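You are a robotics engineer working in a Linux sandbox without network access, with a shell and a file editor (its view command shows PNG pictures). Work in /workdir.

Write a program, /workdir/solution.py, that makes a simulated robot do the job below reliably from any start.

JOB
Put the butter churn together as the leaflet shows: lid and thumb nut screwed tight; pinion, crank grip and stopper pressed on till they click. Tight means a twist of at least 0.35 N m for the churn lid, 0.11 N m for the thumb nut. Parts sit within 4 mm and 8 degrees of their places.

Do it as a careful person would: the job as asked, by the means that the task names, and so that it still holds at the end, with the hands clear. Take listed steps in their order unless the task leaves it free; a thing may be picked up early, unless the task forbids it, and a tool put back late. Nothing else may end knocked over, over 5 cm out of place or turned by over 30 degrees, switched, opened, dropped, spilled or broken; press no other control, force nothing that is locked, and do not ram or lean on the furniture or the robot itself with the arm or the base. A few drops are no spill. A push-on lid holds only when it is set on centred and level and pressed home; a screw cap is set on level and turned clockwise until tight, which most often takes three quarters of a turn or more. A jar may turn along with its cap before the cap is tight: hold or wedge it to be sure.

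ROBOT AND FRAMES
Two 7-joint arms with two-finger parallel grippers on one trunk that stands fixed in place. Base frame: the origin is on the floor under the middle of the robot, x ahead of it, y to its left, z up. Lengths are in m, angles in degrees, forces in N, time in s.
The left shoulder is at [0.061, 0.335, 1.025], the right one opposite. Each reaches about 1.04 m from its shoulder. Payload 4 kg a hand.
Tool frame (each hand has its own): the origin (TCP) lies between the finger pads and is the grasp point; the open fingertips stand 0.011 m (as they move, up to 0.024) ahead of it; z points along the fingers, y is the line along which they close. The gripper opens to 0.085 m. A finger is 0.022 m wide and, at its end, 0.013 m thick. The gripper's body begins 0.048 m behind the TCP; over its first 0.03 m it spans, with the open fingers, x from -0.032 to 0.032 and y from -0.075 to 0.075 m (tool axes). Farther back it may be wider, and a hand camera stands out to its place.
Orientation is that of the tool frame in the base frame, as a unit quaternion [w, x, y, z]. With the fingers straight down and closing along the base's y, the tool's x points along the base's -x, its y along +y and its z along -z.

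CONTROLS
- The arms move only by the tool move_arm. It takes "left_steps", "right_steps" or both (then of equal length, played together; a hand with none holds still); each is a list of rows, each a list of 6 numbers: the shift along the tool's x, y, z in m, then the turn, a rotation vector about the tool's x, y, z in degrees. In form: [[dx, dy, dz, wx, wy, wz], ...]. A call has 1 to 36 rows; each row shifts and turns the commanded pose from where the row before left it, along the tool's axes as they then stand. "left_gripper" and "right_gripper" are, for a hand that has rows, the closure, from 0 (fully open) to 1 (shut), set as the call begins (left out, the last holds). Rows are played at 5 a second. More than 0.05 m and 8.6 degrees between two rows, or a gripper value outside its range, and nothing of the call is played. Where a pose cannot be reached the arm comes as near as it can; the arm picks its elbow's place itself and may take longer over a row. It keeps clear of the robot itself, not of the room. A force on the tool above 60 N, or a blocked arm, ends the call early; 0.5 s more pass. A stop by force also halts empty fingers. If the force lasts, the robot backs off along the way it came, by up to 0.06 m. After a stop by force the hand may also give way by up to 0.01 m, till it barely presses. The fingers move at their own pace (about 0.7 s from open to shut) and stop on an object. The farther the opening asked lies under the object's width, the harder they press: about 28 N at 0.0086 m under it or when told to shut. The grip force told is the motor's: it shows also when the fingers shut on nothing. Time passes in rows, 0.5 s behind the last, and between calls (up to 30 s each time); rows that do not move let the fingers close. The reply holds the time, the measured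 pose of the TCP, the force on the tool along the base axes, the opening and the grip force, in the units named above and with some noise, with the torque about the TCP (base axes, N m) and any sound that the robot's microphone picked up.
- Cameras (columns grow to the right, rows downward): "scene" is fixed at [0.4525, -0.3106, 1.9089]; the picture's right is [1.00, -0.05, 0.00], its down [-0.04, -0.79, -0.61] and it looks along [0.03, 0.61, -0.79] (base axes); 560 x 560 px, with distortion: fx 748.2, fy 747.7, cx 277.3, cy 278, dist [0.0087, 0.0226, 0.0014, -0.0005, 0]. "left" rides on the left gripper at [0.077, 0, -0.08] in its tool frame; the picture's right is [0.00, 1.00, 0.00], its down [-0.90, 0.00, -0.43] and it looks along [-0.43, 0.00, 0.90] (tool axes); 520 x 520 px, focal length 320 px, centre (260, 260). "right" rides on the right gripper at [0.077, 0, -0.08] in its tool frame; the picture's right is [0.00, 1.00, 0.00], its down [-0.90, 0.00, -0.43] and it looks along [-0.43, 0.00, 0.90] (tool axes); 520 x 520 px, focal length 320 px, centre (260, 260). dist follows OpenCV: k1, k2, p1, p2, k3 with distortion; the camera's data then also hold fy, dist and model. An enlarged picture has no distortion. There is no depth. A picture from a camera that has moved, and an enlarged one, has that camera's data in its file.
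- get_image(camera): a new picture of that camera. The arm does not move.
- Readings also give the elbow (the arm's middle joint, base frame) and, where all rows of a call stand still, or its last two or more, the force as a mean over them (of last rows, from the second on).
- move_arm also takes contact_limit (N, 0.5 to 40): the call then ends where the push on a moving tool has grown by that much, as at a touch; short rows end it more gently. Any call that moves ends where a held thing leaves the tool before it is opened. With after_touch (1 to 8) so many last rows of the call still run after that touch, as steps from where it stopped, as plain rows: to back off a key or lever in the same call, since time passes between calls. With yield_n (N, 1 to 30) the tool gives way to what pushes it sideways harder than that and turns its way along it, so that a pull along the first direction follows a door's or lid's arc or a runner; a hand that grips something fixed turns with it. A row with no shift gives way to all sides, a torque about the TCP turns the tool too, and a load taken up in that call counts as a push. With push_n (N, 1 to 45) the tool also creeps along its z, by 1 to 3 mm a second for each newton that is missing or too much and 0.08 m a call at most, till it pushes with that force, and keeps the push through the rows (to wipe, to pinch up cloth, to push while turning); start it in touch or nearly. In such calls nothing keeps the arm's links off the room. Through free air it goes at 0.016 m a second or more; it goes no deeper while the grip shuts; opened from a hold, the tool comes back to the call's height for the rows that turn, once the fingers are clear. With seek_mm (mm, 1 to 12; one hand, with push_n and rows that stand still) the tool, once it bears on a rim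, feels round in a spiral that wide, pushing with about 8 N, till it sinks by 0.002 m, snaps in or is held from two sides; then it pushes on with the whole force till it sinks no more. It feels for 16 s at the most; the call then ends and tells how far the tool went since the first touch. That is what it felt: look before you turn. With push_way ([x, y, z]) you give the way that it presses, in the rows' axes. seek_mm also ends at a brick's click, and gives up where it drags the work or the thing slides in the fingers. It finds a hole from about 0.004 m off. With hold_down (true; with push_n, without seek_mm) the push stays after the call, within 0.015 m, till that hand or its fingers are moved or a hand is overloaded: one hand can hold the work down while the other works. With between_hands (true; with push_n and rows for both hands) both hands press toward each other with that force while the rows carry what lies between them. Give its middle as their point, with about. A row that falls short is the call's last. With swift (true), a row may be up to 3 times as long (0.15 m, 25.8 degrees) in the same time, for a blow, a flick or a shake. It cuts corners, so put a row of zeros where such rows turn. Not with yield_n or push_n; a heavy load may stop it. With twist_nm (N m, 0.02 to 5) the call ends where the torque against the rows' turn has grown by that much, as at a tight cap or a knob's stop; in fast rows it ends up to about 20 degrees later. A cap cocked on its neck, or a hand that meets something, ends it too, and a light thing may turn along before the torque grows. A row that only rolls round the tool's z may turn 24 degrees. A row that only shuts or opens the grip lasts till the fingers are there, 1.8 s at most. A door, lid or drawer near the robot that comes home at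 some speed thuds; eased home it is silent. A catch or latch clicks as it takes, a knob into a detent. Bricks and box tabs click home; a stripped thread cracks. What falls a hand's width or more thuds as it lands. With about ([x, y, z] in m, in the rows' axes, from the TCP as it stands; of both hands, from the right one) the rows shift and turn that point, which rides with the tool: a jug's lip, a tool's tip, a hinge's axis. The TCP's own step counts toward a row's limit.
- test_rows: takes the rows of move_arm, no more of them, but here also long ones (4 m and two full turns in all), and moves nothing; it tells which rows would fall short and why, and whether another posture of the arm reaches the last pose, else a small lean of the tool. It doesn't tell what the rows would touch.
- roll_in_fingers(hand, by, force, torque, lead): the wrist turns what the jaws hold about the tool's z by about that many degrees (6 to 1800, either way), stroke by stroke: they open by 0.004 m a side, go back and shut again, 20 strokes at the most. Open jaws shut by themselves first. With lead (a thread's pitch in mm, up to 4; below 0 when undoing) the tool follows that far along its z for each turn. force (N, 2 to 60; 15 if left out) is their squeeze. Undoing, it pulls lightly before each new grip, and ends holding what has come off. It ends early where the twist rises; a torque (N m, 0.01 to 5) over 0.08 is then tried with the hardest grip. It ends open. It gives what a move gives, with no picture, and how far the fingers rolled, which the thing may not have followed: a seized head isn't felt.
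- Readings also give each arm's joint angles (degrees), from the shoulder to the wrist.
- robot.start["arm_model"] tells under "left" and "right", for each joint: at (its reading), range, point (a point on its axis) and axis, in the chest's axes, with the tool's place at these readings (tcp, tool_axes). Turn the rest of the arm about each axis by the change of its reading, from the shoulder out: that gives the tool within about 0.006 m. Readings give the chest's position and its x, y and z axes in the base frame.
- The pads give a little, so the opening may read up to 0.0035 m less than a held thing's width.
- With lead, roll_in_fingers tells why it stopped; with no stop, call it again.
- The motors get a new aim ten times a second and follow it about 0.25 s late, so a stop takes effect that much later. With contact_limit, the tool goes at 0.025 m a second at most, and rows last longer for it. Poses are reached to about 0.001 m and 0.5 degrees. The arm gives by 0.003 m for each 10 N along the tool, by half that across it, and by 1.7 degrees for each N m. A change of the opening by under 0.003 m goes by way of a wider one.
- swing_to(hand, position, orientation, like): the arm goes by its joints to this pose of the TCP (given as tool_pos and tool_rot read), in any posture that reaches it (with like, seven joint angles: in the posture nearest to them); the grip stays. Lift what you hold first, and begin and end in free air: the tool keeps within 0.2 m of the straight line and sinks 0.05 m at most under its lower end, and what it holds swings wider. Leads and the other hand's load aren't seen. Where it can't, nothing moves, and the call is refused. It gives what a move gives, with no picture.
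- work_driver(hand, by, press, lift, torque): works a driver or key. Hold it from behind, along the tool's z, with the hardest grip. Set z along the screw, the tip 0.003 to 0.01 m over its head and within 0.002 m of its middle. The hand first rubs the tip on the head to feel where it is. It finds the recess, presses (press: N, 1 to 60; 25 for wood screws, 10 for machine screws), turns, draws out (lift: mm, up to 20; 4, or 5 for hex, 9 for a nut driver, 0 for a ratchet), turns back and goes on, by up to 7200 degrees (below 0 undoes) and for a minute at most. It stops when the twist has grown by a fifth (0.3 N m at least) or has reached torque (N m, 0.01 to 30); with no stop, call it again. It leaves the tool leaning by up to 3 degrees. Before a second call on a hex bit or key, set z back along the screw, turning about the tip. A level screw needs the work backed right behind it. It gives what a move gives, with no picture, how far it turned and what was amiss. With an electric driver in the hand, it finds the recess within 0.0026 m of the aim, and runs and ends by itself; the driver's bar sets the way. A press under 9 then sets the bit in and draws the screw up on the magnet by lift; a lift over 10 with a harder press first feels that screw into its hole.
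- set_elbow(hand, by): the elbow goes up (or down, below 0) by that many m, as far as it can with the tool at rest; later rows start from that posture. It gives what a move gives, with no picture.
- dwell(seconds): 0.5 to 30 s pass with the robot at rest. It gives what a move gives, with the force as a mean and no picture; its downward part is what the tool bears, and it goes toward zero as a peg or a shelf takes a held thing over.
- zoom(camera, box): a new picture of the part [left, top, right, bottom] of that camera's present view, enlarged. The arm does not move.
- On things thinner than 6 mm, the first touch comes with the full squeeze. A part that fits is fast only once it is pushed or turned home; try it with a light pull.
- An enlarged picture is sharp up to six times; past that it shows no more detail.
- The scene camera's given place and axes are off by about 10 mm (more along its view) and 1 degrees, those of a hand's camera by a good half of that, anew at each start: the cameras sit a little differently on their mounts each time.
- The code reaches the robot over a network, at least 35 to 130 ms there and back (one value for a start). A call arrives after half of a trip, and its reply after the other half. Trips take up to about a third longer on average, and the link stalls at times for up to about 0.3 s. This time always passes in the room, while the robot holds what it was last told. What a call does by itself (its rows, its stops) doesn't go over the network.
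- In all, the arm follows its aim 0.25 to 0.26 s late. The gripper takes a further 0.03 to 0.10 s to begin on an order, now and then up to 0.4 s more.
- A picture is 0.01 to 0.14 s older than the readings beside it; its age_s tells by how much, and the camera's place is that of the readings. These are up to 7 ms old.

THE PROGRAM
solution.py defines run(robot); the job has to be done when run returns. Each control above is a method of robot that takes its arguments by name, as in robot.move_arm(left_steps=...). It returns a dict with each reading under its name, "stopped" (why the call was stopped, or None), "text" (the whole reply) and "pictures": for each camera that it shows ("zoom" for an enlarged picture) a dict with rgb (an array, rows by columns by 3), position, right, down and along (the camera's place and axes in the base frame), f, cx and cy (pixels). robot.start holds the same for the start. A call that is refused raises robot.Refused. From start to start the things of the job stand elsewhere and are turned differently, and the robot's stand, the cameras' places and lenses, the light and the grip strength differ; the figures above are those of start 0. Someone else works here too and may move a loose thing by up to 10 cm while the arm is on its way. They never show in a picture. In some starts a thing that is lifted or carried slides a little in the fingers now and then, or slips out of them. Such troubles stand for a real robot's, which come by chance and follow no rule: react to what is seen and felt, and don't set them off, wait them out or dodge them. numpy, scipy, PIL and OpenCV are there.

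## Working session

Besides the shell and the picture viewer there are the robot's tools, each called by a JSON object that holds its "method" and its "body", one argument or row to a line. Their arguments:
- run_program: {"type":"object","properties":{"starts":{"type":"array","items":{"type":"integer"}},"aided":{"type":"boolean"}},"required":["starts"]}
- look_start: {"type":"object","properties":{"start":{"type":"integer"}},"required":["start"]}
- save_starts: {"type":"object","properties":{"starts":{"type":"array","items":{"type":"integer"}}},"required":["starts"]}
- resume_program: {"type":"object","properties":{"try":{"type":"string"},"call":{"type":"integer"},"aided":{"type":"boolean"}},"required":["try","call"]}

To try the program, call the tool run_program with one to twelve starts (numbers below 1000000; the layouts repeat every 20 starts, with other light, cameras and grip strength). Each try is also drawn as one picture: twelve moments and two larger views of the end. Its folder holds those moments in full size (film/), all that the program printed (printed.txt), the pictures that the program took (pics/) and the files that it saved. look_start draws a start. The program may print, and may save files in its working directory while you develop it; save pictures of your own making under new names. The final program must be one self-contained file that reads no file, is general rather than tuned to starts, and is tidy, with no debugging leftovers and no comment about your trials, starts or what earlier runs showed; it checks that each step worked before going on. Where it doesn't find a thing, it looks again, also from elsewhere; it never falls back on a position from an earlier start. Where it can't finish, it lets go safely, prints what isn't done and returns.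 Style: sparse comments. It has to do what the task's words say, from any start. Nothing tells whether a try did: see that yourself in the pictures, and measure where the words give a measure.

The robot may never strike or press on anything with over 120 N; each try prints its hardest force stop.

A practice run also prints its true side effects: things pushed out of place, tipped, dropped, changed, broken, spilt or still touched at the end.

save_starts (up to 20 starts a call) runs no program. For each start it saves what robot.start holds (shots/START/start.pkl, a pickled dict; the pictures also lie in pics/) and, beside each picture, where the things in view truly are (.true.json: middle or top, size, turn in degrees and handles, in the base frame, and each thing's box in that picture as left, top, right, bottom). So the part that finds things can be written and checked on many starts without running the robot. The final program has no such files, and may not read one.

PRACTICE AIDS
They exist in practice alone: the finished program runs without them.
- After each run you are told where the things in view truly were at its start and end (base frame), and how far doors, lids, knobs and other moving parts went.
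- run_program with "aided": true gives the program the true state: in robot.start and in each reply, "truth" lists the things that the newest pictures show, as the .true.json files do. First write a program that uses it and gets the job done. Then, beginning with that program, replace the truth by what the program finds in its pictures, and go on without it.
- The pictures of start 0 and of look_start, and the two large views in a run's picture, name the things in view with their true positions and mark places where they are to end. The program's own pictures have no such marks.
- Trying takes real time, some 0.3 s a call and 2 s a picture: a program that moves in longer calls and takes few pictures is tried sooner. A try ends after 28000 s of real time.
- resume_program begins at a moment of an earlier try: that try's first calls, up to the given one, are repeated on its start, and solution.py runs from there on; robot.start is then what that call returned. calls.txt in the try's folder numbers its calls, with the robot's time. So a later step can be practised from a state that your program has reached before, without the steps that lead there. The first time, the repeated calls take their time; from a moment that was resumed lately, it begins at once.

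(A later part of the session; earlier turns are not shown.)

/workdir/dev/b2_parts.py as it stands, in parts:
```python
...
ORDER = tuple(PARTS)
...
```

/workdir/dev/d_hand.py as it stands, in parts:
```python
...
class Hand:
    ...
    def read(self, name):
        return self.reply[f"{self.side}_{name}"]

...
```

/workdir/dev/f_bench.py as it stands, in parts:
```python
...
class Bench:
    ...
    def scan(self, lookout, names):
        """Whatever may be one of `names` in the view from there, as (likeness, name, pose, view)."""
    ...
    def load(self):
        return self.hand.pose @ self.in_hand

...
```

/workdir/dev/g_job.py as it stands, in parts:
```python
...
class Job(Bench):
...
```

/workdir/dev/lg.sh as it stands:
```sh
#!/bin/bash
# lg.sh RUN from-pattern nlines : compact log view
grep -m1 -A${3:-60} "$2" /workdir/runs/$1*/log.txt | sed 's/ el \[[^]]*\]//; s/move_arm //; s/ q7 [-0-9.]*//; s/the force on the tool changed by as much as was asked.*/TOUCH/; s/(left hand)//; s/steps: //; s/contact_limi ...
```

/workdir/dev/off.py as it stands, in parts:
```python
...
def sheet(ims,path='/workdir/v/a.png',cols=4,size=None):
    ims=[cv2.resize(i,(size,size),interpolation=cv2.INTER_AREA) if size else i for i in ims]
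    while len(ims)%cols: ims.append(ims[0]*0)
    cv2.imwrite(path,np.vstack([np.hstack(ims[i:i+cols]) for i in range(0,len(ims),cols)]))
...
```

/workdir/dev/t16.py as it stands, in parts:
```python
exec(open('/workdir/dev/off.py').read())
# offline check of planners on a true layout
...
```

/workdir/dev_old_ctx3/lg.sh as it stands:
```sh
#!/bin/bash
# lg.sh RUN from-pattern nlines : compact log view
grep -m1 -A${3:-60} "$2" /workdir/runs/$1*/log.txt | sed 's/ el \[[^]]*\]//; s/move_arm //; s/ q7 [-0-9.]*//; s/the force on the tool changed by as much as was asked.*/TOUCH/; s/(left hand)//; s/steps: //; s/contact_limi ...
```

```bash
cd /workdir; for s in 2 4 6; do dev/lg.sh 024_start$s "> fasten nut" 14 190 | grep -v "locate\|TRUTH thumb"; grep "TRUTH churn jar" runs/024_start$s/log.txt | awk '{printf "%s ", $7}'; echo; done; grep -n "snap" runs/024_start{2,4,6,10}/log.txt | sed 's/ el \[[^]]*\]//; s/move_arm //' | cut -c1-210
```

```text
> fasten nut
 #217 t736.2 roll_in_fingers {hand: left, by: 1800, force: 20, torque: 0.07, lead: 1.25} (559.7,443.0,967.3 yaw 23.2 tilt 0.6) F [0.4, -0.1, -0.2] Tz 0.0 w 0.0414 fingers rolled: 1030.0 stro
 #218 t796.5 roll_in_fingers {hand: left, by: 1800, force: 20, torque: 0.07, lead: 1.25} (558.8,443.0,965.7 yaw -7.5 tilt 0.5) F [0.5, 0.2, 0.0] Tz 0.01 w 0.0414 fingers rolled: 750.0 stroke
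 #219 t822.5 roll_in_fingers {hand: left, by: 1800, force: 20, torque: 0.07, lead: 1.25} (558.4,442.5,965.7 yaw 100.9 tilt 0.3) F [0.1, -0.2, -0.4] Tz -0.03 w 0.0414 fingers rolled: 119.0 st
 #220 t827.4 {18} (558.7,442.6,965.7 yaw -137.9 tilt 0.5) F [0.2, 0.2, 0.0] Tz -0.01 w 0.0414
 #221 t829.3 {1, gripper: 1.0} (558.7,442.7,965.8 yaw -138.1 tilt 0.5) F [-0.7, -1.0, 0.3] Tz 0.02 w 0.0271
 #222 t833.3 {35, push_n: 7.0, twist_nm: 0.16} (558.7,442.6,965.8 yaw -145.2 tilt 0.6) F [-0.6, -0.2, -0.2] Tz 0.03 w 0.0271 stopped in row 6 : the torque grew by the amount asked; the comma
 #223 t835.0 {1, gripper: 0.54} (558.7,442.6,965.8 yaw -145.2 tilt 0.6) F [0.5, -0.8, -0.1] Tz 0.02 w 0.0392
 #224 t837.5 {6} (558.5,443.2,1025.5 yaw -145.2 tilt 0.6) F [0.7, 0.3, -0.7] Tz 0.01 w 0.0392
 TRUTH churn jar [0.539, 0.502, 0.802] -71.0 tilt 0 [0.74, 0.865]
 TRUTH churn crank [0.574, 0.416, 0.934] -59.0 tilt 2 [0.916, 0.951]
> pick grip
-62.0 -70.0 -70.0 -70.0 -70.0 -69.0 -71.0 -71.0 -72.0 
> fasten nut
 #240 t714.3 roll_in_fingers {hand: left, by: 1800, force: 20, torque: 0.07, lead: 1.25} (628.6,529.9,969.1 yaw 27.9 tilt 0.6) F [-0.5, -0.1, -0.4] Tz 0.0 w 0.0402 fingers rolled: 1030.0 str
 #241 t795.1 roll_in_fingers {hand: left, by: 1800, force: 20, torque: 0.07, lead: 1.25} (629.3,529.7,966.9 yaw 105.4 tilt 0.5) F [-0.1, -0.5, 0.5] Tz 0.0 w 0.0402 fingers rolled: 861.0 stro
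 #242 t800.1 {18} (629.2,529.9,967.6 yaw -131.1 tilt 0.4) F [0.0, 0.5, 0.5] Tz 0.02 w 0.0402
 #243 t801.9 {1, gripper: 1.0} (629.3,529.8,967.6 yaw -131.2 tilt 0.3) F [0.5, 0.0, 0.3] Tz 0.0 w 0.027
 #244 t805.7 {35, push_n: 7.0, twist_nm: 0.16} (629.4,529.8,967.6 yaw -138.5 tilt 0.3) F [-0.6, -1.2, 0.7] Tz -0.13 w 0.027 stopped in row 7 : the torque grew by the amount asked; the comman
 #245 t807.5 {1, gripper: 0.541} (629.4,529.8,967.6 yaw -138.5 tilt 0.3) F [1.2, 0.3, 0.6] Tz 0.03 w 0.0397
 #246 t809.9 {6} (629.8,530.3,1028.0 yaw -138.5 tilt 0.3) F [-0.3, -0.3, -0.2] Tz -0.01 w 0.0397
 TRUTH churn jar [0.569, 0.547, 0.802] -15.0 tilt 0 [0.74, 0.865]
 TRUTH churn crank [0.66, 0.528, 0.934] -4.0 tilt 2 [0.916, 0.951]
> pick grip
 #249 t822.7 {24, gripper: 0.435} (662.8,160.1,847.5 yaw -59.8 tilt 0.2) F [0.3, 0.4, -0.6] Tz 0.0 w 0.049
-17.0 -15.0 -15.0 -15.0 -17.0 -16.0 -15.0 -15.0 
> fasten nut
 #220 t707.3 roll_in_fingers {hand: left, by: 1800, force: 20, torque: 0.07, lead: 1.25} (545.4,465.0,969.1 yaw 20.0 tilt 0.2) F [-0.1, -0.5, 0.6] Tz 0.0 w 0.0404 fingers rolled: 1030.0 stro
 #221 t767.7 roll_in_fingers {hand: left, by: 1800, force: 20, torque: 0.07, lead: 1.25} (544.8,464.2,967.2 yaw -10.4 tilt 0.1) F [-0.1, -0.1, 0.8] Tz 0.01 w 0.0404 fingers rolled: 750.0 str
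 #222 t793.8 roll_in_fingers {hand: left, by: 1800, force: 20, torque: 0.07, lead: 1.25} (545.7,463.8,967.5 yaw 91.5 tilt 0.6) F [-0.7, 0.0, 0.2] Tz 0.01 w 0.0404 fingers rolled: 120.0 strok
 #223 t799.1 {20} (545.4,463.3,967.9 yaw -135.2 tilt 0.4) F [-0.6, -0.6, 0.1] Tz -0.03 w 0.0404
 #224 t801.1 {1, gripper: 1.0} (545.4,463.3,968.0 yaw -135.3 tilt 0.5) F [1.0, -0.1, 1.6] Tz 0.04 w 0.0277
 #225 t804.8 {35, push_n: 7.0, twist_nm: 0.16} (545.3,463.4,968.0 yaw -143.2 tilt 0.1) F [0.1, -0.1, 0.6] Tz -0.16 w 0.0277 stopped in row 6 : the torque grew by the amount asked; the comman
 #226 t806.5 {1, gripper: 0.533} (545.3,463.4,968.0 yaw -143.2 tilt 0.1) F [-0.7, 0.3, -0.1] Tz 0.0 w 0.0401
 #227 t809.1 {6} (546.7,463.0,1026.4 yaw -143.2 tilt 0.1) F [-0.4, 0.4, 0.7] Tz -0.01 w 0.0401
 #228 t810.8 {2} (546.7,463.1,1026.3 yaw -143.2 tilt 0.1) F [-0.1, 0.1, 0.3] Tz 0.03 w 0.0401
 TRUTH churn jar [0.502, 0.508, 0.802] -47.0 tilt 0 [0.74, 0.865]
 TRUTH churn crank [0.573, 0.451, 0.934] -27.0 tilt 2 [0.916, 0.951]
-45.0 -44.0 -44.0 -44.0 -44.0 -44.0 -47.0 -47.0 -47.0 -48.0 -47.0 -47.0 -47.0 -47.0 -47.0 -48.0 -47.0 
runs/024_start2/log.txt:143:  #146 t460.5 {steps: 5, push_n: 7.0} (547.4,478.3,926.4 yaw -87.9 tilt 0.7) F [-0.3, -1.9, 7.0] Tz -0.01 w 0.0189 q7 -70.3 heard: snap
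runs/024_start2/log.txt:273:  #240 t879.5 {steps: 9, contact_limit: 6} (589.6,390.8,976.1 yaw -38.8 tilt 1.8) F [1.7, -0.5, 3.6] Tz 0.0 w 0.0259 q7 -122.0 heard: snap
runs/024_start2/log.txt:300:  #258 t930.5 {steps: 7, contact_limit: 6} (537.3,507.9,907.9 yaw -70.9 tilt 0.9) F [-1.3, -3.0, 3.6] Tz -0.06 w 0.0207 q7 -76.9 heard: snap
runs/024_start4/log.txt:153:  #154 t403.7 {steps: 8, contact_limit: 6} (589.2,536.3,927.9 yaw -35.7 tilt 0.5) F [-1.3, -0.4, 1.9] Tz -0.03 w 0.0182 q7 -120.1 heard: snap
runs/024_start6/log.txt:150:  #159 t478.8 {steps: 8, contact_limit: 6} (520.2,490.7,926.4 yaw -40.9 tilt 0.5) F [-0.9, 0.4, 5.3] Tz -0.02 w 0.0184 q7 -111.1 heard: snap
runs/024_start6/log.txt:270:  #246 t857.9 {steps: 9, contact_limit: 6} (599.1,438.6,975.9 yaw -26.5 tilt 6.4) F [-1.8, 0.3, 4.1] Tz -0.01 w 0.0253 q7 -127.8 heard: snap
runs/024_start6/log.txt:322: #281 t944.4 {steps: 1, gripper: 1.0} (495.4,514.0,908.7 yaw -39.7 tilt 0.7) F [-1.6, -0.5, 0.3] Tz 0.03 w 0.0209 q7 -105.5 heard: snap
runs/024_start6/log.txt:360: #307 t1005.7 {steps: 1, gripper: 1.0} (492.0,514.9,909.5 yaw -20.1 tilt 7.3) F [1.0, 0.8, -0.5] Tz 0.02 w 0.0208 q7 -114.4 heard: snap
runs/024_start6/log.txt:432: #355 t1131.8 {steps: 1, gripper: 1.0} (491.4,516.3,911.0 yaw 160.0 tilt 7.4) F [-2.2, -0.6, 0.2] Tz 0.0 w 0.0208 q7 45.9 heard: snap
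runs/024_start6/log.txt:461:  #376 t1180.8 {steps: 7, contact_limit: 6} (495.2,515.6,907.9 yaw 141.2 tilt 0.3) F [-0.7, -2.2, 5.4] Tz -0.01 w 0.0209 q7 56.5 heard: snap
runs/024_start10/log.txt:180:  #186 t514.0 {steps: 5, push_n: 7.0} (589.5,504.6,930.5 yaw -13.9 tilt 0.3) F [-0.6, 0.1, 6.6] Tz -0.02 w 0.0189 q7 -137.7 heard: snap
```

```bash
cd /workdir; dev/lg.sh 024_start4 "> fasten gear" 22 200; echo ...; dev/lg.sh 024_start4 "> pick grip" 36 200
```

```text
> fasten gear
 #180 t488.6 {5, push_n: 1.0} (623.9,529.8,929.0 yaw -21.0 tilt 0.4) F [4.2, -1.5, 1.0] Tz 0.02 w 0.0207
 #181 t490.8 {1, gripper: 0.615} (624.0,529.7,928.8 yaw -20.9 tilt 0.4) F [0.1, 0.1, -0.4] Tz -0.01 w 0.0332
 #182 t493.2 {5} (621.4,529.9,988.1 yaw -20.9 tilt 0.9) F [1.0, 0.7, -0.1] Tz -0.02 w 0.0332
 #183 t495.0 {2} (621.4,529.9,988.0 yaw -20.9 tilt 0.9) F [-0.4, -0.1, 0.6] Tz 0.0 w 0.0332
 locate gear Fit(625.3,529.5,892.9 yaw -40.9 tilt 0.1) s=0.85
 TRUTH churn jar [0.566, 0.548, 0.802] -17.0 tilt 0 [0.74, 0.865]
 TRUTH drive gear [0.625, 0.529, 0.906] 15.0 tilt 0 [0.894, 0.918]
! fasten Trouble('it did not stay on its seat')
> find gear
 #185 t500.4 {6, gripper: 0.0} (644.0,525.5,1019.1 yaw -1.4 tilt 0.3) F [0.6, 0.4, 0.2] Tz -0.01 w 0.0854
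 locate gear Fit(625.0,529.5,892.4 yaw -13.2 tilt 0.1) s=0.84
> pick gear
 #187 t505.4 {5, gripper: 0.482} (625.2,529.6,986.9 yaw -0.1 tilt 0.5) F [0.7, 0.1, 0.2] Tz -0.02 w 0.0441
 locate gear Fit(625.3,529.6,892.4 yaw -13.2 tilt 0.1) s=0.84
 AT gear (625.3,529.6,892.4 yaw -13.2 tilt 0.1) mid [0.6253 0.5296 0.9049]
 TRUTH drive gear [0.625, 0.529, 0.906] 15.0 tilt 0 [0.894, 0.918]
 #189 t510.5 {3, cl: 6} (625.3,529.3,967.7 yaw -0.1 tilt 0.5) F [0.6, -0.5, -0.1] Tz -0.04 w 0.0441
 #190 t514.1 {11, cl: 6} (625.5,529.5,926.5 yaw -0.1 tilt 0.1) F [-0.5, 0.1, 0.4] Tz -0.02 w 0.0441
 #191 t516.0 {1, gripper: 1.0} (625.5,529.5,926.5 yaw -0.1 tilt 0.1) F [-0.3, -0.1, 0.0] Tz -0.04 w 0.022
 #192 t518.5 {5} (625.4,529.3,956.9 yaw -0.1 tilt 0.0) F [1.1, -1.3, -0.4] Tz -0.02 w 0.022
 grip gear s=0.82 skew 0.2 (-1.1,-0.1,-34.1 yaw -13.2 tilt 0.2) True
> set_on gear
...
> pick grip
 #249 t822.7 {24, gripper: 0.435} (662.8,160.1,847.5 yaw -59.8 tilt 0.2) F [0.3, 0.4, -0.6] Tz 0.0 w 0.049
 #250 t824.4 {2} (662.8,160.1,847.6 yaw -59.8 tilt 0.2) F [0.9, -0.5, -0.2] Tz 0.0 w 0.049
 AT grip (660.4,158.2,739.9 yaw -0.0 tilt 0.0) mid [0.6604 0.1582 0.7619]
 TRUTH crank grip [0.66, 0.157, 0.762] 79.0 tilt 0 [0.74, 0.784]
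 #252 t828.3 {3, cl: 6} (658.6,157.9,827.9 yaw -59.8 tilt 0.2) F [-0.1, -0.1, 0.2] Tz 0.01 w 0.049
 #253 t831.8 {11, cl: 6} (659.3,157.3,785.7 yaw -59.8 tilt 0.2) F [0.2, -0.3, -0.3] Tz 0.02 w 0.049
 #254 t833.8 {1, gripper: 1.0} (659.5,157.3,785.9 yaw -59.8 tilt 0.2) F [-0.9, 0.4, -0.7] Tz 0.02 w 0.0
 #255 t835.9 {1, gripper: 0.459} (659.5,157.3,785.9 yaw -59.8 tilt 0.2) F [-0.3, -0.3, 0.1] Tz 0.0 w 0.0463
! pick Trouble('the fingers missed it')
> pick grip
 #256 t838.2 {4} (660.5,156.2,830.2 yaw -59.8 tilt 0.2) F [0.7, 0.9, -0.6] Tz -0.02 w 0.0463
 #257 t839.9 {2} (660.5,156.2,830.0 yaw -59.8 tilt 0.2) F [-0.3, 0.8, -0.4] Tz 0.05 w 0.0463
 #258 t843.0 {9, gripper: 0.435} (660.0,157.9,846.6 yaw -29.9 tilt 0.2) F [0.1, 0.2, 0.5] Tz 0.0 w 0.0483
 TRUTH crank grip [0.72, 0.071, 0.752] 65.0 tilt 84 [0.735, 0.77]
! pick Trouble('it is not where it was')
> find grip
 > search grip
  #260 t847.1 {7} (660.3,158.9,958.7 yaw -29.9 tilt 0.2) F [-0.2, 0.1, -0.3] Tz -0.01 w 0.0483
  #261 t849.8 {7, gripper: 0.0} (676.3,145.3,1049.1 yaw -36.2 tilt 0.0) F [0.8, -0.2, -0.1] Tz -0.02 w 0.0853
  scan
  #263 t854.7 {11, gripper: 0.0} (597.3,357.5,1069.0 yaw -20.2 tilt 0.4) F [-0.5, 0.2, 0.6] Tz -0.01 w 0.0853
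  #264 t856.4 {2} (597.3,357.4,1069.0 yaw -20.2 tilt 0.4) F [0.3, 0.1, -0.3] Tz 0.02 w 0.0853
  scan
  #266 t863.6 {23, gripper: 0.0} (620.7,403.3,1059.5 yaw -135.0 tilt 0.1) F [0.5, -0.2, 0.2] Tz -0.02 w 0.0853
  #267 t865.3 {2} (620.7,403.3,1059.5 yaw -135.0 tilt 0.1) F [-0.3, -0.4, -0.1] Tz -0.01 w 0.0853
  scan
  #271 t873.8 {14, gripper: 0.0} (437.6,599.4,1080.5 yaw -135.0 tilt 0.1) F [0.3, 0.4, 0.1] Tz 0.01 w 0.0853
  #272 t875.5 {2} (437.6,599.4,1080.4 yaw -135.0 tilt 0.1) F [-0.1, -0.8, 0.3] Tz 0.04 w 0.0853
  scan
  #283 t896.9 {25, gripper: 0.0} (400.1,582.0,1078.0 yaw 0.1 tilt 0.3) F [0.1, -1.4, -0.3] Tz 0.01 w 0.0853
  #284 t898.6 {2} (400.0,582.0,1078.1 yaw 0.1 tilt 0.2) F [-0.4, -0.6, -0.6] Tz -0.01 w 0.0853
  scan
  TRUTH crank grip [0.72, 0.071, 0.752] 65.0 tilt 84 [0.735, 0.77]
 < search [grip] 
! find Trouble('it is nowhere to be seen')
> find grip
```

```bash
cd /workdir; dev/lg.sh 024_start6 "#285 " 130 170 | grep -v "cl: 6} .*w 0.04\|{2}\|push_n: 10\|push_n: 14\|^ AT\|churn jar\|^[>!] fasten" | sed 's/Tz [-0-9.]* //; s/ t[0-9.]* / /'
```

```text
 #285 {5, push_n: 20.0} (495.7,514.4,908.6 yaw -39.7 tilt 0.5) F [-7.0, -2.4, 20.2] w 0.0209
 #286 {5, push_n: 1.0} (495.8,514.3,908.7 yaw -39.8 tilt 0.6) F [-0.4, 0.0, -0.3] w 0.0209
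 #287 {1, gripper: 0.613} (495.8,514.3,908.8 yaw -39.8 tilt 0.6) F [-0.6, -0.4, -0.5] w 0.0332
 TRUTH stopper [0.496, 0.514, 0.885] 10.0 tilt 0 [0.871, 0.899]
 #288 {4} (497.8,512.7,937.7 yaw -39.8 tilt 0.6) F [0.2, 0.8, 0.6] w 0.0332
 #290 {9, gripper: 0.494} (496.7,517.0,967.9 yaw -70.2 tilt 0.6) F [0.7, 0.2, 0.6] w 0.0433
 locate stopper Fit(495.7,514.8,872.9 yaw -55.2 tilt 0.7) s=0.88
 TRUTH stopper [0.496, 0.514, 0.885] 10.0 tilt 0 [0.871, 0.899]
 #295 {1, gripper: 1.0} (495.1,513.5,910.0 yaw -70.1 tilt 0.5) F [2.2, 1.1, 0.0] w 0.0209 heard: pop
 #296 {5, push_n: 7.0} (495.4,513.5,909.7 yaw -70.1 tilt 0.6) F [0.2, 0.2, 7.6] w 0.0209
 #299 {5, push_n: 20.0} (495.4,513.7,909.4 yaw -70.0 tilt 0.6) F [-2.6, 1.0, 19.7] w 0.0204
 #300 {5, push_n: 1.0} (495.1,513.7,909.6 yaw -70.1 tilt 0.6) F [2.8, 0.5, 1.5] w 0.0204
 #301 {1, gripper: 0.619} (494.5,513.3,909.0 yaw -70.1 tilt 0.6) F [0.1, 0.8, 1.1] w 0.0323
 TRUTH stopper [0.495, 0.514, 0.885] 9.0 tilt 0 [0.871, 0.899]
 #302 {4} (495.5,513.0,953.8 yaw -70.1 tilt 0.7) F [0.2, -1.0, -0.8] w 0.0323
 #303 {13, gripper: 0.494} (485.4,518.5,968.0 yaw -20.1 tilt 6.8) F [0.4, -0.1, -0.3] w 0.0436
 locate stopper Fit(494.7,514.8,872.7 yaw -55.2 tilt 0.7) s=0.89
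 TRUTH stopper [0.495, 0.514, 0.885] 9.0 tilt 0 [0.871, 0.899]
 #307 {1, gripper: 1.0} (492.0,514.9,909.5 yaw -20.1 tilt 7.3) F [1.0, 0.8, -0.5] w 0.0208 heard: snap
 #308 {5, push_n: 7.0} (491.9,514.9,909.5 yaw -20.2 tilt 7.4) F [1.2, 0.4, 8.1] w 0.0208
 #311 {5, push_n: 20.0} (491.8,515.0,909.3 yaw -20.2 tilt 7.9) F [-4.1, -1.7, 21.6] w 0.0208
 #312 {5, push_n: 1.0} (491.9,515.0,909.4 yaw -20.1 tilt 7.4) F [0.4, 0.2, -0.3] w 0.0208
 #313 {1, gripper: 0.614} (491.4,514.6,908.8 yaw -19.6 tilt 7.3) F [0.4, 0.1, -0.8] w 0.0334
 TRUTH stopper [0.495, 0.514, 0.885] 11.0 tilt 0 [0.871, 0.899]
 #314 {4} (486.8,516.6,954.9 yaw -19.6 tilt 7.4) F [0.4, -0.1, -0.3] w 0.0334
 #315 {31, gripper: 0.494} (495.3,514.1,967.4 yaw 140.0 tilt 0.5) F [0.6, -0.7, -0.1] w 0.0431
 locate stopper Fit(494.8,514.8,872.8 yaw -55.2 tilt 0.3) s=0.77
 TRUTH stopper [0.495, 0.514, 0.885] 11.0 tilt 0 [0.871, 0.899]
 #319 {1, gripper: 1.0} (494.1,515.0,909.3 yaw 140.1 tilt 0.3) F [0.0, 0.5, 0.4] w 0.0209
 #320 {5, push_n: 7.0} (494.1,515.0,909.3 yaw 140.0 tilt 0.3) F [-1.4, 0.2, 7.7] w 0.0209
 #323 {5, push_n: 20.0} (494.2,515.0,909.2 yaw 140.0 tilt 0.1) F [-4.1, -1.3, 21.0] w 0.0209
 #324 {5, push_n: 1.0} (494.3,515.0,909.3 yaw 140.0 tilt 0.3) F [-0.2, 1.2, 0.5] w 0.0209
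 #325 {1, gripper: 0.613} (494.3,515.0,909.3 yaw 140.0 tilt 0.3) F [-0.2, 0.0, -0.6] w 0.033
 TRUTH stopper [0.495, 0.514, 0.885] 11.0 tilt 0 [0.871, 0.899]
 #326 {4} (494.4,515.2,939.1 yaw 140.0 tilt 0.3) F [-1.2, -0.1, 0.2] w 0.033
 #327 {6, gripper: 0.494} (489.5,525.6,969.7 yaw 119.9 tilt 7.7) F [0.3, 0.3, -0.2] w 0.0433
 locate stopper Fit(494.8,515.1,873.2 yaw -55.3 tilt 0.5) s=0.77
 TRUTH stopper [0.495, 0.514, 0.885] 11.0 tilt 0 [0.871, 0.899]
 #331 {1, gripper: 1.0} (492.9,518.4,909.9 yaw 120.0 tilt 8.1) F [1.6, 0.4, 0.0] w 0.0209
 #332 {5, push_n: 7.0} (492.9,518.4,909.9 yaw 119.8 tilt 8.1) F [-0.5, -0.7, 8.2] w 0.0209
 #335 {5, push_n: 20.0} (492.9,518.5,909.8 yaw 119.9 tilt 8.2) F [-3.2, -0.7, 20.2] w 0.0209
 #336 {5, push_n: 1.0} (492.9,518.5,909.9 yaw 119.9 tilt 8.3) F [2.7, 0.6, 0.7] w 0.0209
 #337 {1, gripper: 0.613} (491.9,518.3,909.3 yaw 120.0 tilt 7.9) F [0.2, -0.5, -0.3] w 0.0338
 TRUTH stopper [0.495, 0.514, 0.885] 11.0 tilt 0 [0.871, 0.899]
 #338 {4} (491.5,521.4,939.9 yaw 120.0 tilt 7.9) F [-0.4, 0.4, 0.3] w 0.0338
 #339 {27, gripper: 0.494} (493.2,516.3,968.1 yaw -69.9 tilt 0.7) F [-0.3, 0.6, -0.3] w 0.0431
 locate stopper Fit(494.8,515.0,873.2 yaw -55.4 tilt 0.5) s=0.88
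 TRUTH stopper [0.495, 0.514, 0.885] 11.0 tilt 0 [0.871, 0.899]
 #343 {1, gripper: 1.0} (495.5,516.1,908.2 yaw -69.9 tilt 0.7) F [-1.5, -0.1, 1.1] w 0.0208 heard: pop
 #344 {5, push_n: 7.0} (495.4,516.1,908.2 yaw -70.0 tilt 0.6) F [-2.9, -0.4, 7.4] w 0.0208
 #347 {5, push_n: 20.0} (495.7,516.3,908.0 yaw -70.1 tilt 0.4) F [-5.1, -1.5, 19.5] w 0.0208
 #348 {5, push_n: 1.0} (495.7,516.3,908.2 yaw -70.1 tilt 0.6) F [-0.6, -0.5, 0.3] w 0.0208
 #349 {1, gripper: 0.614} (495.6,516.4,907.0 yaw -70.1 tilt 0.7) F [0.2, -0.5, -0.4] w 0.0332
 TRUTH stopper [0.496, 0.514, 0.885] 11.0 tilt 0 [0.871, 0.899]
 #350 {4} (495.9,515.2,952.8 yaw -70.1 tilt 0.6) F [0.2, -0.2, 0.3] w 0.0332
 #351 {23, gripper: 0.494} (485.0,519.3,968.9 yaw 160.2 tilt 7.6) F [-0.9, -0.2, -0.3] w 0.043
 locate stopper Fit(495.2,515.7,873.5 yaw -55.5 tilt 0.7) s=0.80
 TRUTH stopper [0.496, 0.514, 0.885] 11.0 tilt 0 [0.871, 0.899]
 #355 {1, gripper: 1.0} (491.4,516.3,911.0 yaw 160.0 tilt 7.4) F [-2.2, -0.6, 0.2] w 0.0208 heard: snap
 #356 {5, push_n: 7.0} (491.4,516.4,911.0 yaw 159.9 tilt 7.4) F [-5.0, -2.8, 8.0] w 0.0208
 #359 {5, push_n: 20.0} (491.5,516.7,910.9 yaw 160.0 tilt 7.7) F [-7.0, -2.0, 19.5] w 0.0208
 #360 {5, push_n: 1.0} (491.7,516.6,910.9 yaw 160.0 tilt 7.6) F [-1.2, -0.5, 2.6] w 0.0208
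 #361 {1, gripper: 0.614} (491.8,516.5,909.6 yaw 160.0 tilt 7.1) F [0.1, -1.0, -0.2] w 0.033
 TRUTH stopper [0.496, 0.515, 0.885] 12.0 tilt 0 [0.871, 0.899]
> pick stopper
 #362 {4} (486.8,518.3,957.4 yaw 160.1 tilt 7.4) F [-0.7, 0.1, 0.0] w 0.033
 #363 {6, gripper: 0.494} (496.0,517.4,970.1 yaw 140.0 tilt 0.5) F [0.5, 0.2, -0.2] w 0.0434
 locate stopper Fit(495.6,516.0,873.1 yaw -55.5 tilt 0.6) s=0.75
 TRUTH stopper [0.496, 0.515, 0.885] 12.0 tilt 0 [0.871, 0.899]
 #368 {1, gripper: 1.0} (496.1,515.3,908.0 yaw 140.0 tilt 0.9) F [-0.1, 0.2, 0.1] w 0.0209
 #369 {5} (496.6,515.1,938.2 yaw 140.0 tilt 0.9) F [-0.6, 0.0, 0.4] w 0.0209 heard: pop
 grip stopper s=0.80 skew 0.2 (0.0,-0.0,-36.4 yaw 164.5 tilt 0.2) True
> set_on stopper
 #371 {7} (482.5,521.0,1033.4 yaw 139.9 tilt 0.3) F [-0.2, 0.3, -0.5] w 0.0209
 locate lid Fit(518.7,492.7,852.5 yaw -44.3 tilt 0.0) s=0.66
```

```bash
cd /workdir
for s in 2 4 6 10; do echo start $s; grep -n "^ *locate lid\|^ *locate \(bush\|pinion\|gear\|nut\|stopper\|crank\|grip\|jar\)\|TRUTH churn lid" runs/024_start$s/log.txt | head -24 | sed 's/locate //; s/Fit//; s/ tilt [0-9.]*//' | awk '{$1=""; printf "%s |", $0}'; echo; done; grep -c "pop" runs/024*/log.txt; dev/lg.sh 024_start4 "> set_on gear" 12 200
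```

```text
start 2
 (545.3,474.6,739.5 yaw -62.4) s=0.72 | jar (545.2,474.9,739.5 yaw -62.4) s=0.72 | TRUTH churn lid [0.735, 0.368, 0.782] -18.0 [0.74, 0.825] | jar (545.4,474.7,739.5 yaw -62.5) s=0.64 | lid (546.8,479.0,852.5 yaw -70.5) s=0.57 | TRUTH churn lid [0.547, 0.476, 0.896] -70.0 [0.853, 0.938] | lid (547.7,478.3,852.5 yaw -70.8) s=0.55 | bush (546.6,479.3,874.3 yaw -30.9) s=0.89 | lid (547.1,478.7,852.5 yaw -70.5) s=0.63 | pinion (547.0,478.6,894.0 yaw -70.7) s=0.82 | lid (547.3,479.0,852.5 yaw -70.6) s=0.63 | gear (559.9,445.2,892.6 yaw -50.1) s=0.89 | lid (547.5,479.4,852.5 yaw -69.6) s=0.64 | crank (559.9,445.7,919.6 yaw -50.0) s=0.70 | lid (547.6,479.6,852.5 yaw -69.7) s=0.67 | nut (558.6,443.8,931.4 yaw -150.9) s=0.87 | crank (558.4,444.0,918.3 yaw -58.8) s=0.79 | lid (547.3,479.0,852.5 yaw -71.4) s=0.69 | crank (558.3,444.3,919.0 yaw -58.9) s=0.70 | grip (590.3,393.2,928.7 yaw 11.7) s=0.70 | lid (547.4,478.8,852.5 yaw -71.2) s=0.67 | stopper (536.3,511.5,872.1 yaw -90.9) s=0.87 |
start 4
 (587.9,534.8,739.9 yaw -16.2) s=0.67 | jar (587.6,534.8,739.9 yaw -16.0) s=0.64 | TRUTH churn lid [0.681, 0.406, 0.782] -34.0 [0.74, 0.825] | jar (588.5,534.7,739.9 yaw -16.8) s=0.61 | lid (588.3,536.6,852.9 yaw -15.8) s=0.60 | TRUTH churn lid [0.589, 0.536, 0.896] -16.0 [0.853, 0.938] | lid (588.6,536.5,852.9 yaw -15.7) s=0.60 | bush (588.3,537.6,874.6 yaw -15.9) s=0.92 | lid (588.5,536.5,852.9 yaw -15.7) s=0.62 | pinion (589.3,536.9,894.4 yaw -4.9) s=0.80 | lid (588.6,536.7,852.9 yaw -15.8) s=0.61 | gear (625.3,529.5,892.9 yaw -40.9) s=0.85 | gear (625.0,529.5,892.4 yaw -13.2) s=0.84 | gear (625.3,529.6,892.4 yaw -13.2) s=0.84 | lid (590.9,540.8,852.9 yaw -17.8) s=0.61 | gear (626.7,530.6,892.4 yaw -56.8) s=0.87 | lid (592.7,540.5,852.9 yaw -16.5) s=0.70 | crank (628.0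,530.3,920.0 yaw 2.2) s=0.62 | lid (592.5,540.5,852.9 yaw -15.6) s=0.61 | nut (630.7,530.7,931.8 yaw -95.8) s=0.81 | crank (630.0,531.2,919.5 yaw -3.8) s=0.65 | grip (693.5,528.6,933.8 yaw -4.0) s=0.34 | grip (693.4,528.5,933.5 yaw -3.6) s=0.36 | grip (693.2,528.0,932.9 yaw -3.8) s=0.37 |
start 6
 (518.1,490.8,739.5 yaw -45.6) s=0.69 | jar (518.1,490.7,739.5 yaw -45.5) s=0.71 | TRUTH churn lid [0.708, 0.418, 0.782] -22.0 [0.74, 0.825] | jar (518.3,490.6,739.5 yaw -45.5) s=0.47 | lid (518.6,490.8,852.5 yaw -40.6) s=0.56 | TRUTH churn lid [0.519, 0.49, 0.896] -40.0 [0.853, 0.938] | lid (519.5,490.8,852.5 yaw -40.6) s=0.62 | bush (518.6,491.4,874.4 yaw -10.7) s=0.94 | lid (519.3,490.7,852.5 yaw -40.5) s=0.61 | pinion (519.5,490.8,894.3 yaw -40.6) s=0.81 | lid (519.6,490.8,852.5 yaw -40.5) s=0.62 | gear (546.7,467.5,893.0 yaw -33.8) s=0.90 | lid (519.3,491.1,852.5 yaw -40.6) s=0.59 | crank (545.7,466.4,919.9 yaw -22.7) s=0.67 | lid (519.0,490.3,852.5 yaw -41.3) s=0.60 | nut (544.7,464.5,932.1 yaw -82.7) s=0.86 | crank (544.5,464.9,919.6 yaw -26.8) s=0.75 | lid (519.4,490.4,852.5 yaw -44.3) s=0.60 | crank (546.5,465.1,918.4 yaw -26.7) s=0.65 | grip (600.8,438.9,928.9 yaw 14.0) s=0.65 | lid (519.8,489.4,852.5 yaw -45.5) s=0.62 | stopper (495.4,514.7,872.8 yaw -55.2) s=0.89 | stopper (495.7,514.8,872.9 yaw -55.2) s=0.88 | stopper (494.7,514.8,872.7 yaw -55.2) s=0.89 |
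start 10
 (587.2,503.9,740.6 yaw -22.4) s=0.64 | jar (587.0,503.6,740.6 yaw -22.3) s=0.66 | TRUTH churn lid [0.687, 0.361, 0.782] -20.0 [0.74, 0.825] | jar (587.1,503.4,740.6 yaw -22.2) s=0.59 | lid (588.3,504.3,853.6 yaw -22.1) s=0.57 | TRUTH churn lid [0.588, 0.505, 0.896] -22.0 [0.853, 0.938] | lid (588.0,504.3,853.6 yaw -22.1) s=0.55 | bush (588.6,504.9,875.3 yaw -22.1) s=0.93 | lid (588.3,504.3,853.6 yaw -22.3) s=0.57 | pinion (588.8,503.9,895.5 yaw -21.7) s=0.81 | lid (588.2,504.4,853.6 yaw -22.1) s=0.56 | gear (623.6,492.5,893.5 yaw -43.4) s=0.84 | lid (589.3,504.8,853.6 yaw -20.7) s=0.63 | crank (622.9,491.9,920.4 yaw -3.5) s=0.65 | lid (589.7,505.4,853.6 yaw -20.0) s=0.57 | nut (625.1,491.0,932.4 yaw -37.2) s=0.84 | crank (624.8,491.7,920.4 yaw -10.4) s=0.60 |
runs/024_start10/log.txt:0
runs/024_start13/log.txt:0
runs/024_start17/log.txt:0
runs/024_start2/log.txt:0
runs/024_start4/log.txt:0
runs/024_start6/log.txt:3
> set_on gear
 #168 t442.9 {23} (636.1,514.0,999.9 yaw -20.5 tilt 0.2) F [0.4, -0.3, 0.2] Tz 0.0 w 0.0207
 #169 t444.8 {2} (636.1,514.0,999.9 yaw -20.5 tilt 0.2) F [0.5, 0.2, 0.0] Tz -0.01 w 0.0207
 locate lid Fit(588.6,536.7,852.9 yaw -15.8 tilt 0.0) s=0.61
 grip gear s=0.86 skew 0.5 (1.0,-0.0,-36.8 yaw -20.2 tilt 0.5) True
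 #172 t452.1 {4} (622.1,528.8,1011.5 yaw -20.6 tilt 0.3) F [1.4, 0.7, -0.9] Tz 0.02 w 0.0207
 #173 t453.9 {2} (622.1,528.8,1011.5 yaw -20.6 tilt 0.3) F [0.9, 0.0, -0.6] Tz 0.0 w 0.0207
 #174 t457.0 {8, cl: 6} (624.3,528.2,981.2 yaw -20.6 tilt 0.3) F [-0.1, -0.1, 0.6] Tz 0.0 w 0.0207
 > slide_on (623.7,526.8,893.9 yaw -40.8 tilt 0.0) (623.7,526.8,937.9 yaw -40.8 tilt 0.0)
  #175 t459.3 {13, cl: 6} (623.3,527.5,971.0 yaw -20.7 tilt 0.3) F [-0.8, -1.5, 1.3] Tz 0.01 w 0.0207 stopped in row 5 : TOUCH
  #176 t461.7 {5, push_n: 7.0} (623.3,527.9,970.8 yaw -20.7 tilt 0.7) F [-1.0, -2.8, 6.9] Tz -0.01 w 0.0207
  #177 t481.9 {5, push_n: 8.0, seek_mm: 3} (624.7,530.9,928.9 yaw -20.4 tilt 0.3) F [0.1, -5.4, 8.0] Tz -0.03 w 0.0207 the left tool went since the first touch: [0.0012, 0.002, -0.0001]
  #178 t483.9 {3, cl: 6} (624.6,530.8,928.9 yaw -20.9 tilt 0.1) F [4.2, -0.6, 6.6] Tz 0.02 w 0.0207
```

```bash
cd /workdir; cat dev/off.py; ls runs/024_start17/pics | tail -8; cat runs/024_start17/log.txt | cut -c1-330; nproc; free -g | head -2
```

```text
import pickle,sys,time,os,glob,json
for f in ['a_geom','b_shapes','b2_parts','c_vision','c2_search','d_hand','f_bench','g_job']:
    if os.path.exists(f'/workdir/dev/{f}.py'): exec(compile(open(f'/workdir/dev/{f}.py').read(),f,'exec'))
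np.set_printoptions(precision=4, suppress=True, linewidth=160)
NAMES={'stopper':'stopper','drive gear':'gear','pinion gear':'pinion','shaft bush':'bush','churn jar':'jar','churn crank':'crank','thumb nut':'nut','crank grip':'grip','churn lid':'lid','churn dasher':'dasher','dasher block':'block'}
def ps(p): return f'({p.p[0]*1e3:.1f},{p.p[1]*1e3:.1f},{p.p[2]*1e3:.1f} yaw {p.yaw:.1f} tilt {p.tilt:.1f})'
def draw(view,items,k=1,text=''):
    im=cv2.resize(view.rgb[:,:,::-1].astype('uint8'),None,fx=k,fy=k).copy()
    for shape,pose in items:
        P,U,N=view.outline(shape,pose,edge_gap(shape))
        for u in U: cv2.circle(im,tuple(((u+.5)*k-.5).round().astype(int)),1,(0,255,0),-1)
    cv2.putText(im,text,(5,22),0,0.7,(0,0,255),2)
    return im
def sheet(ims,path='/workdir/v/a.png',cols=4,size=None):
    ims=[cv2.resize(i,(size,size),interpolation=cv2.INTER_AREA) if size else i for i in ims]
    while len(ims)%cols: ims.append(ims[0]*0)
    cv2.imwrite(path,np.vstack([np.hstack(ims[i:i+cols]) for i in range(0,len(ims),cols)]))
def truepose(t):
    n=NAMES[t['name']]; R=spin(t['yaw']); p=np.array([*t['centre'][:2],t['foot_top_z'][0]])
    if n=='crank': p-=R[:,0]*.030
    if n=='jar': p+=R[:,0]*.0265
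    return Pose(p,R)
class Run:
    def __init__(s,tag):
        s.dir=glob.glob('/workdir/runs/'+tag+'*')[0]; s.S=pickle.load(open(s.dir+'/snap.pkl','rb'))
        files=sorted(glob.glob(s.dir+'/pics/*_zoom.png'),key=lambda f:int(f.split('/')[-1].split('_')[0]))
        ns=[int(l.split()[0]) for l in open(s.dir+'/calls.txt') if l.split()[-1]=='zoom']
        s.F=dict(zip(ns[::-1],files[::-1]))
        c=glob.glob(s.dir+'/state_cal.json'); s.mount=Pose(*json.load(open(c[0]))['mount']) if c else Pose()
    def fits(s,name):
        last={}
        for x in s.S:
            if x['name']==name and (x['n'] not in last or x['score']>last[x['n']]['score']-0.05): last[x['n']]=x
        return last
    def view(s,n,opening=None):
        d=json.load(open(s.F[n][:-3]+'json')); d['rgb']=cv2.imread(s.F[n])[:,:,::-1]
        v=View(d,s.mount); v.tool=v.told@CAMERA.inv(); v.n=n
        o=[x['opening'] for x in s.S if x['n']==n]
        v.screen([(finger_shape(opening or (o[0] if o else 0.085)),v.tool)])
        return v
def survey(tag):
    d=glob.glob('/workdir/runs/'+tag+'*')[0]
    return pickle.load(open(d+'/saved.pkl','rb')), pickle.load(open(d+'/mount.pkl','rb'))
def data(tag):
    d=glob.glob('/workdir/runs/'+tag+'*')[0]; D=pickle.load(open(d+'/data.pkl','rb'))
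    mount=Pose(*json.load(open(d+'/state_cal.json'))['mount'])
    return D,mount
def dview(p,mount=None):
    v=View({**p,'rgb':cv2.imdecode(p['rgb'],1)},mount); v.tool=v.told@CAMERA.inv(); v.screen([(finger_shape(0.085),v.tool)]); return v
062_zoom.json
062_zoom.png
063_zoom.json
063_zoom.png
064_zoom.json
064_zoom.png
065_zoom.json
065_zoom.png
#1 t2.2 move_arm {right_steps: 8} (378.0,536.3,1052.9 yaw 0.0 tilt 0.0) F [0.8, -0.1, -0.5] Tz 0.01 w 0.085 q7 -140.9 el [0.14, 0.35, 1.44]
> search jar dasher lid bush pinion gear crank nut grip stopper
 #2 t3.8 move_arm {steps: 5, gripper: 0.0} (398.9,579.7,1081.3 yaw 0.0 tilt 0.0) F [-0.2, -0.6, -0.5] Tz 0.04 w 0.085 q7 -135.3 el [0.17, 0.37, 1.43]
 scan jar:0.55@589,494,t0#5 gear:0.84@289,626,t1#6 dasher:0.62@454,612,t1#7 pinion:0.44@356,656,t0#9 stopper:0.28@357,653,t0#9 bush:0.91@384,465,t0#10 pinion:0.26@379,468,t0#10 crank:0.32@397,445,t0#10 stopper:0.49@393,720,t1#11 crank:0.59@439,401,t1#12 crank:0.59@439,402,t1#13 grip:0.40@690,167,t1#15 nut:0.61@650,273,t0#17
 #18 t81.7 move_arm {steps: 14, gripper: 0.0} (598.8,359.6,1069.6 yaw -19.9 tilt 0.3) F [0.7, 1.0, -0.1] Tz 0.05 w 0.085 q7 -149.5 el [0.29, 0.31, 1.38]
 scan lid:0.65@677,382,t0#21 pinion:0.28@708,151,t0#23 grip:0.51@696,164,t1#23
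 #25 t98.1 move_arm {steps: 23, gripper: 0.0} (619.7,399.5,1060.9 yaw -134.9 tilt 0.1) F [0.5, -0.1, 0.4] Tz -0.01 w 0.085 q7 -39.5 el [0.31, 0.37, 1.36]
 scan grip:0.54@704,164,t0#27
 #37 t114.2 move_arm {steps: 14, gripper: 0.0} (441.7,599.0,1081.6 yaw -134.9 tilt 0.1) F [-0.2, -0.8, 0.1] Tz 0.01 w 0.085 q7 -9.9 el [0.18, 0.42, 1.42]
 #38 t115.2 move_arm {steps: 2} (441.7,599.0,1081.4 yaw -134.9 tilt 0.1) F [-0.5, 0.6, -0.1] Tz 0.05 w 0.085 q7 -10.0 el [0.18, 0.43, 1.42]
2
               total        used        free      shared  buff/cache   available
Mem:               3           0           3           0           0           3
```

```bash
cd /workdir; dmesg 2>/dev/null | tail -3; cat /sys/fs/cgroup/memory.events 2>/dev/null; cat /sys/fs/cgroup/memory.max /sys/fs/cgroup/memory.peak 2>/dev/null; python3 -c "
import cv2,glob
print(cv2.imread('runs/024_start17/pics/065_zoom.png').shape)"; tail -14 runs/024_start17/calls.txt | tr '\n' ';'; ps aux --sort=-rss | head -4 | cut -c1-150
cat > dev/t17.py <<'E'
exec(open('/workdir/dev/off.py').read())
import resource
d='/workdir/runs/024_start17'
files=sorted(glob.glob(d+'/pics/*_zoom.png')); ns=[int(l.split()[0]) for l in open(d+'/calls.txt') if l.split()[-1]=='zoom']
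F=dict(zip(ns[::-1],files[::-1])); ims=[]
for n in range(38,50):
    if n in F: im=cv2.imread(F[n]); cv2.putText(im,str(n),(5,32),0,1.2,(0,0,255),2); ims.append(im)
sheet(ims,size=300)
E
python3 dev/t17.py
```

```text
(520, 520, 3)
36 109.7 s zoom;37 114.2 s move_arm;38 115.2 s move_arm;39 115.3 s zoom;40 115.5 s zoom;41 116.4 s zoom;42 117.3 s zoom;43 118.0 s zoom;44 118.6 s zoom;45 119.4 s zoom;46 120.4 s zoom;47 121.4 s zoom;48 122.3 s zoom;49 123.3 s zoom;USER       PID %CPU %MEM    VSZ   RSS TTY      STAT START   TIME COMMAND
root         1  0.5  0.3  67676 13500 ?        S<Ll 09:16   1:32 /process_api --firecracker-init --addr 0.0.0.0:2024 --max-ws-buffer-size 32768 --bloc
agent    31448  0.0  0.1   7112  4216 ?        R    13:43   0:00 ps aux --sort=-rss
```

View /workdir/v/a.png

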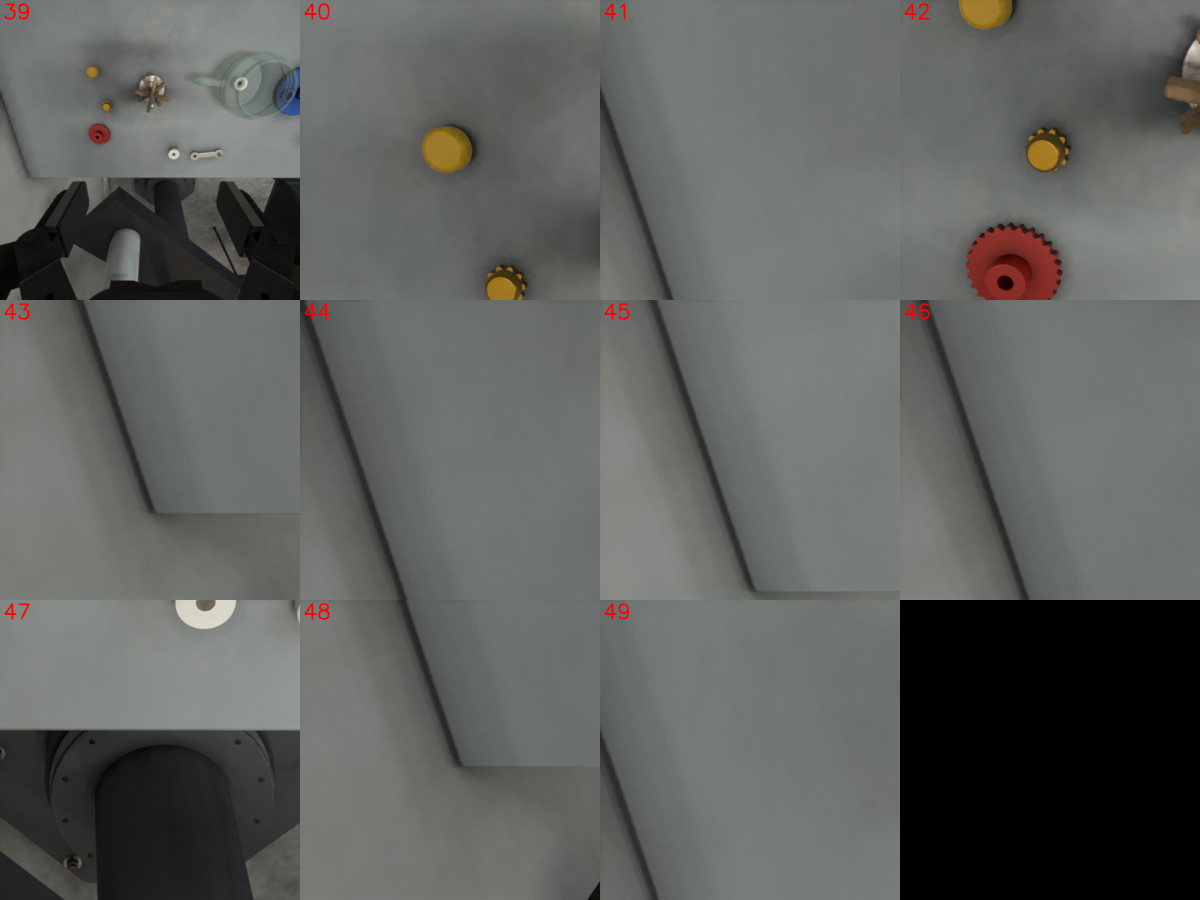

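```bash
cd /workdir
cat > dev/t18.py <<'E'
exec(open('/workdir/dev/off.py').read())
import resource,cProfile,pstats
class Fake:
    def __init__(s,d,first):
        files=sorted(glob.glob(d+'/pics/*_zoom.png')); ns=[int(l.split()[0]) for l in open(d+'/calls.txt') if l.split()[-1]=='zoom']
        s.F=dict(zip(ns[::-1],files[::-1])); s.n=first
        s.start={'left_tool_pos':[0,0,0],'left_tool_rot':[0,0,1,0],'left_opening':0.085}
    def zoom(s,**k):
        f=s.F[s.n]; s.n+=1; d=json.load(open(f[:-3]+'json')); d['rgb']=cv2.imread(f)[:,:,::-1].copy(); return {'pictures':{'zoom':d}}
if __name__=='__main__':
    j=Job(Fake('/workdir/runs/024_start17',3)); j.travel=lambda *a:None
    pr=cProfile.Profile(); t=time.process_time(); pr.enable()
    r=list(j.scan(None,['jar',*ORDER])); pr.disable()
    print(time.process_time()-t,resource.getrusage(0).ru_maxrss/1e3,'MB',len(r))
    print(*[f'{x[1]}:{x[0]:.2f}' for x in r if x[0]>.25])
    pstats.Stats(pr).sort_stats('tottime').print_stats(12)
E
python3 dev/t18.py | cut -c1-150 | grep -v "^$"
```

```text
104.369804784 437.792 MB 84
jar:0.55 gear:0.84 dasher:0.62 pinion:0.44 stopper:0.28 bush:0.91 pinion:0.26 crank:0.32 stopper:0.49 crank:0.59 crank:0.59 grip:0.40 nut:0.61
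         8558759 function calls (8372668 primitive calls) in 79.337 seconds
   Ordered by: internal time
   List reduced from 307 to 12 due to restriction <12>
   ncalls  tottime  percall  cumtime  percall filename:lineno(function)
     1456    8.881    0.006   40.505    0.028 c_vision:160(slide)
     5321    8.296    0.002    8.296    0.002 {remap}
       86    6.541    0.076    6.541    0.076 {dilate}
   215232    4.687    0.000    4.753    0.000 a_geom:51(__call__)
   195647    4.180    0.000    4.180    0.000 {method 'reduce' of 'numpy.ufunc' objects}
   150850    4.177    0.000   12.465    0.000 b_shapes:3(line_samples)
     3397    4.134    0.001   14.129    0.004 b_shapes:112(contains)
     3397    2.838    0.001   17.595    0.005 b_shapes:119(hides)
     6196    2.550    0.000    2.590    0.000 b_shapes:64(contains)
     4368    2.222    0.001    2.222    0.001 c_vision:171(<genexpr>)
     4243    1.892    0.000    3.291    0.001 b_shapes:18(contains)
```

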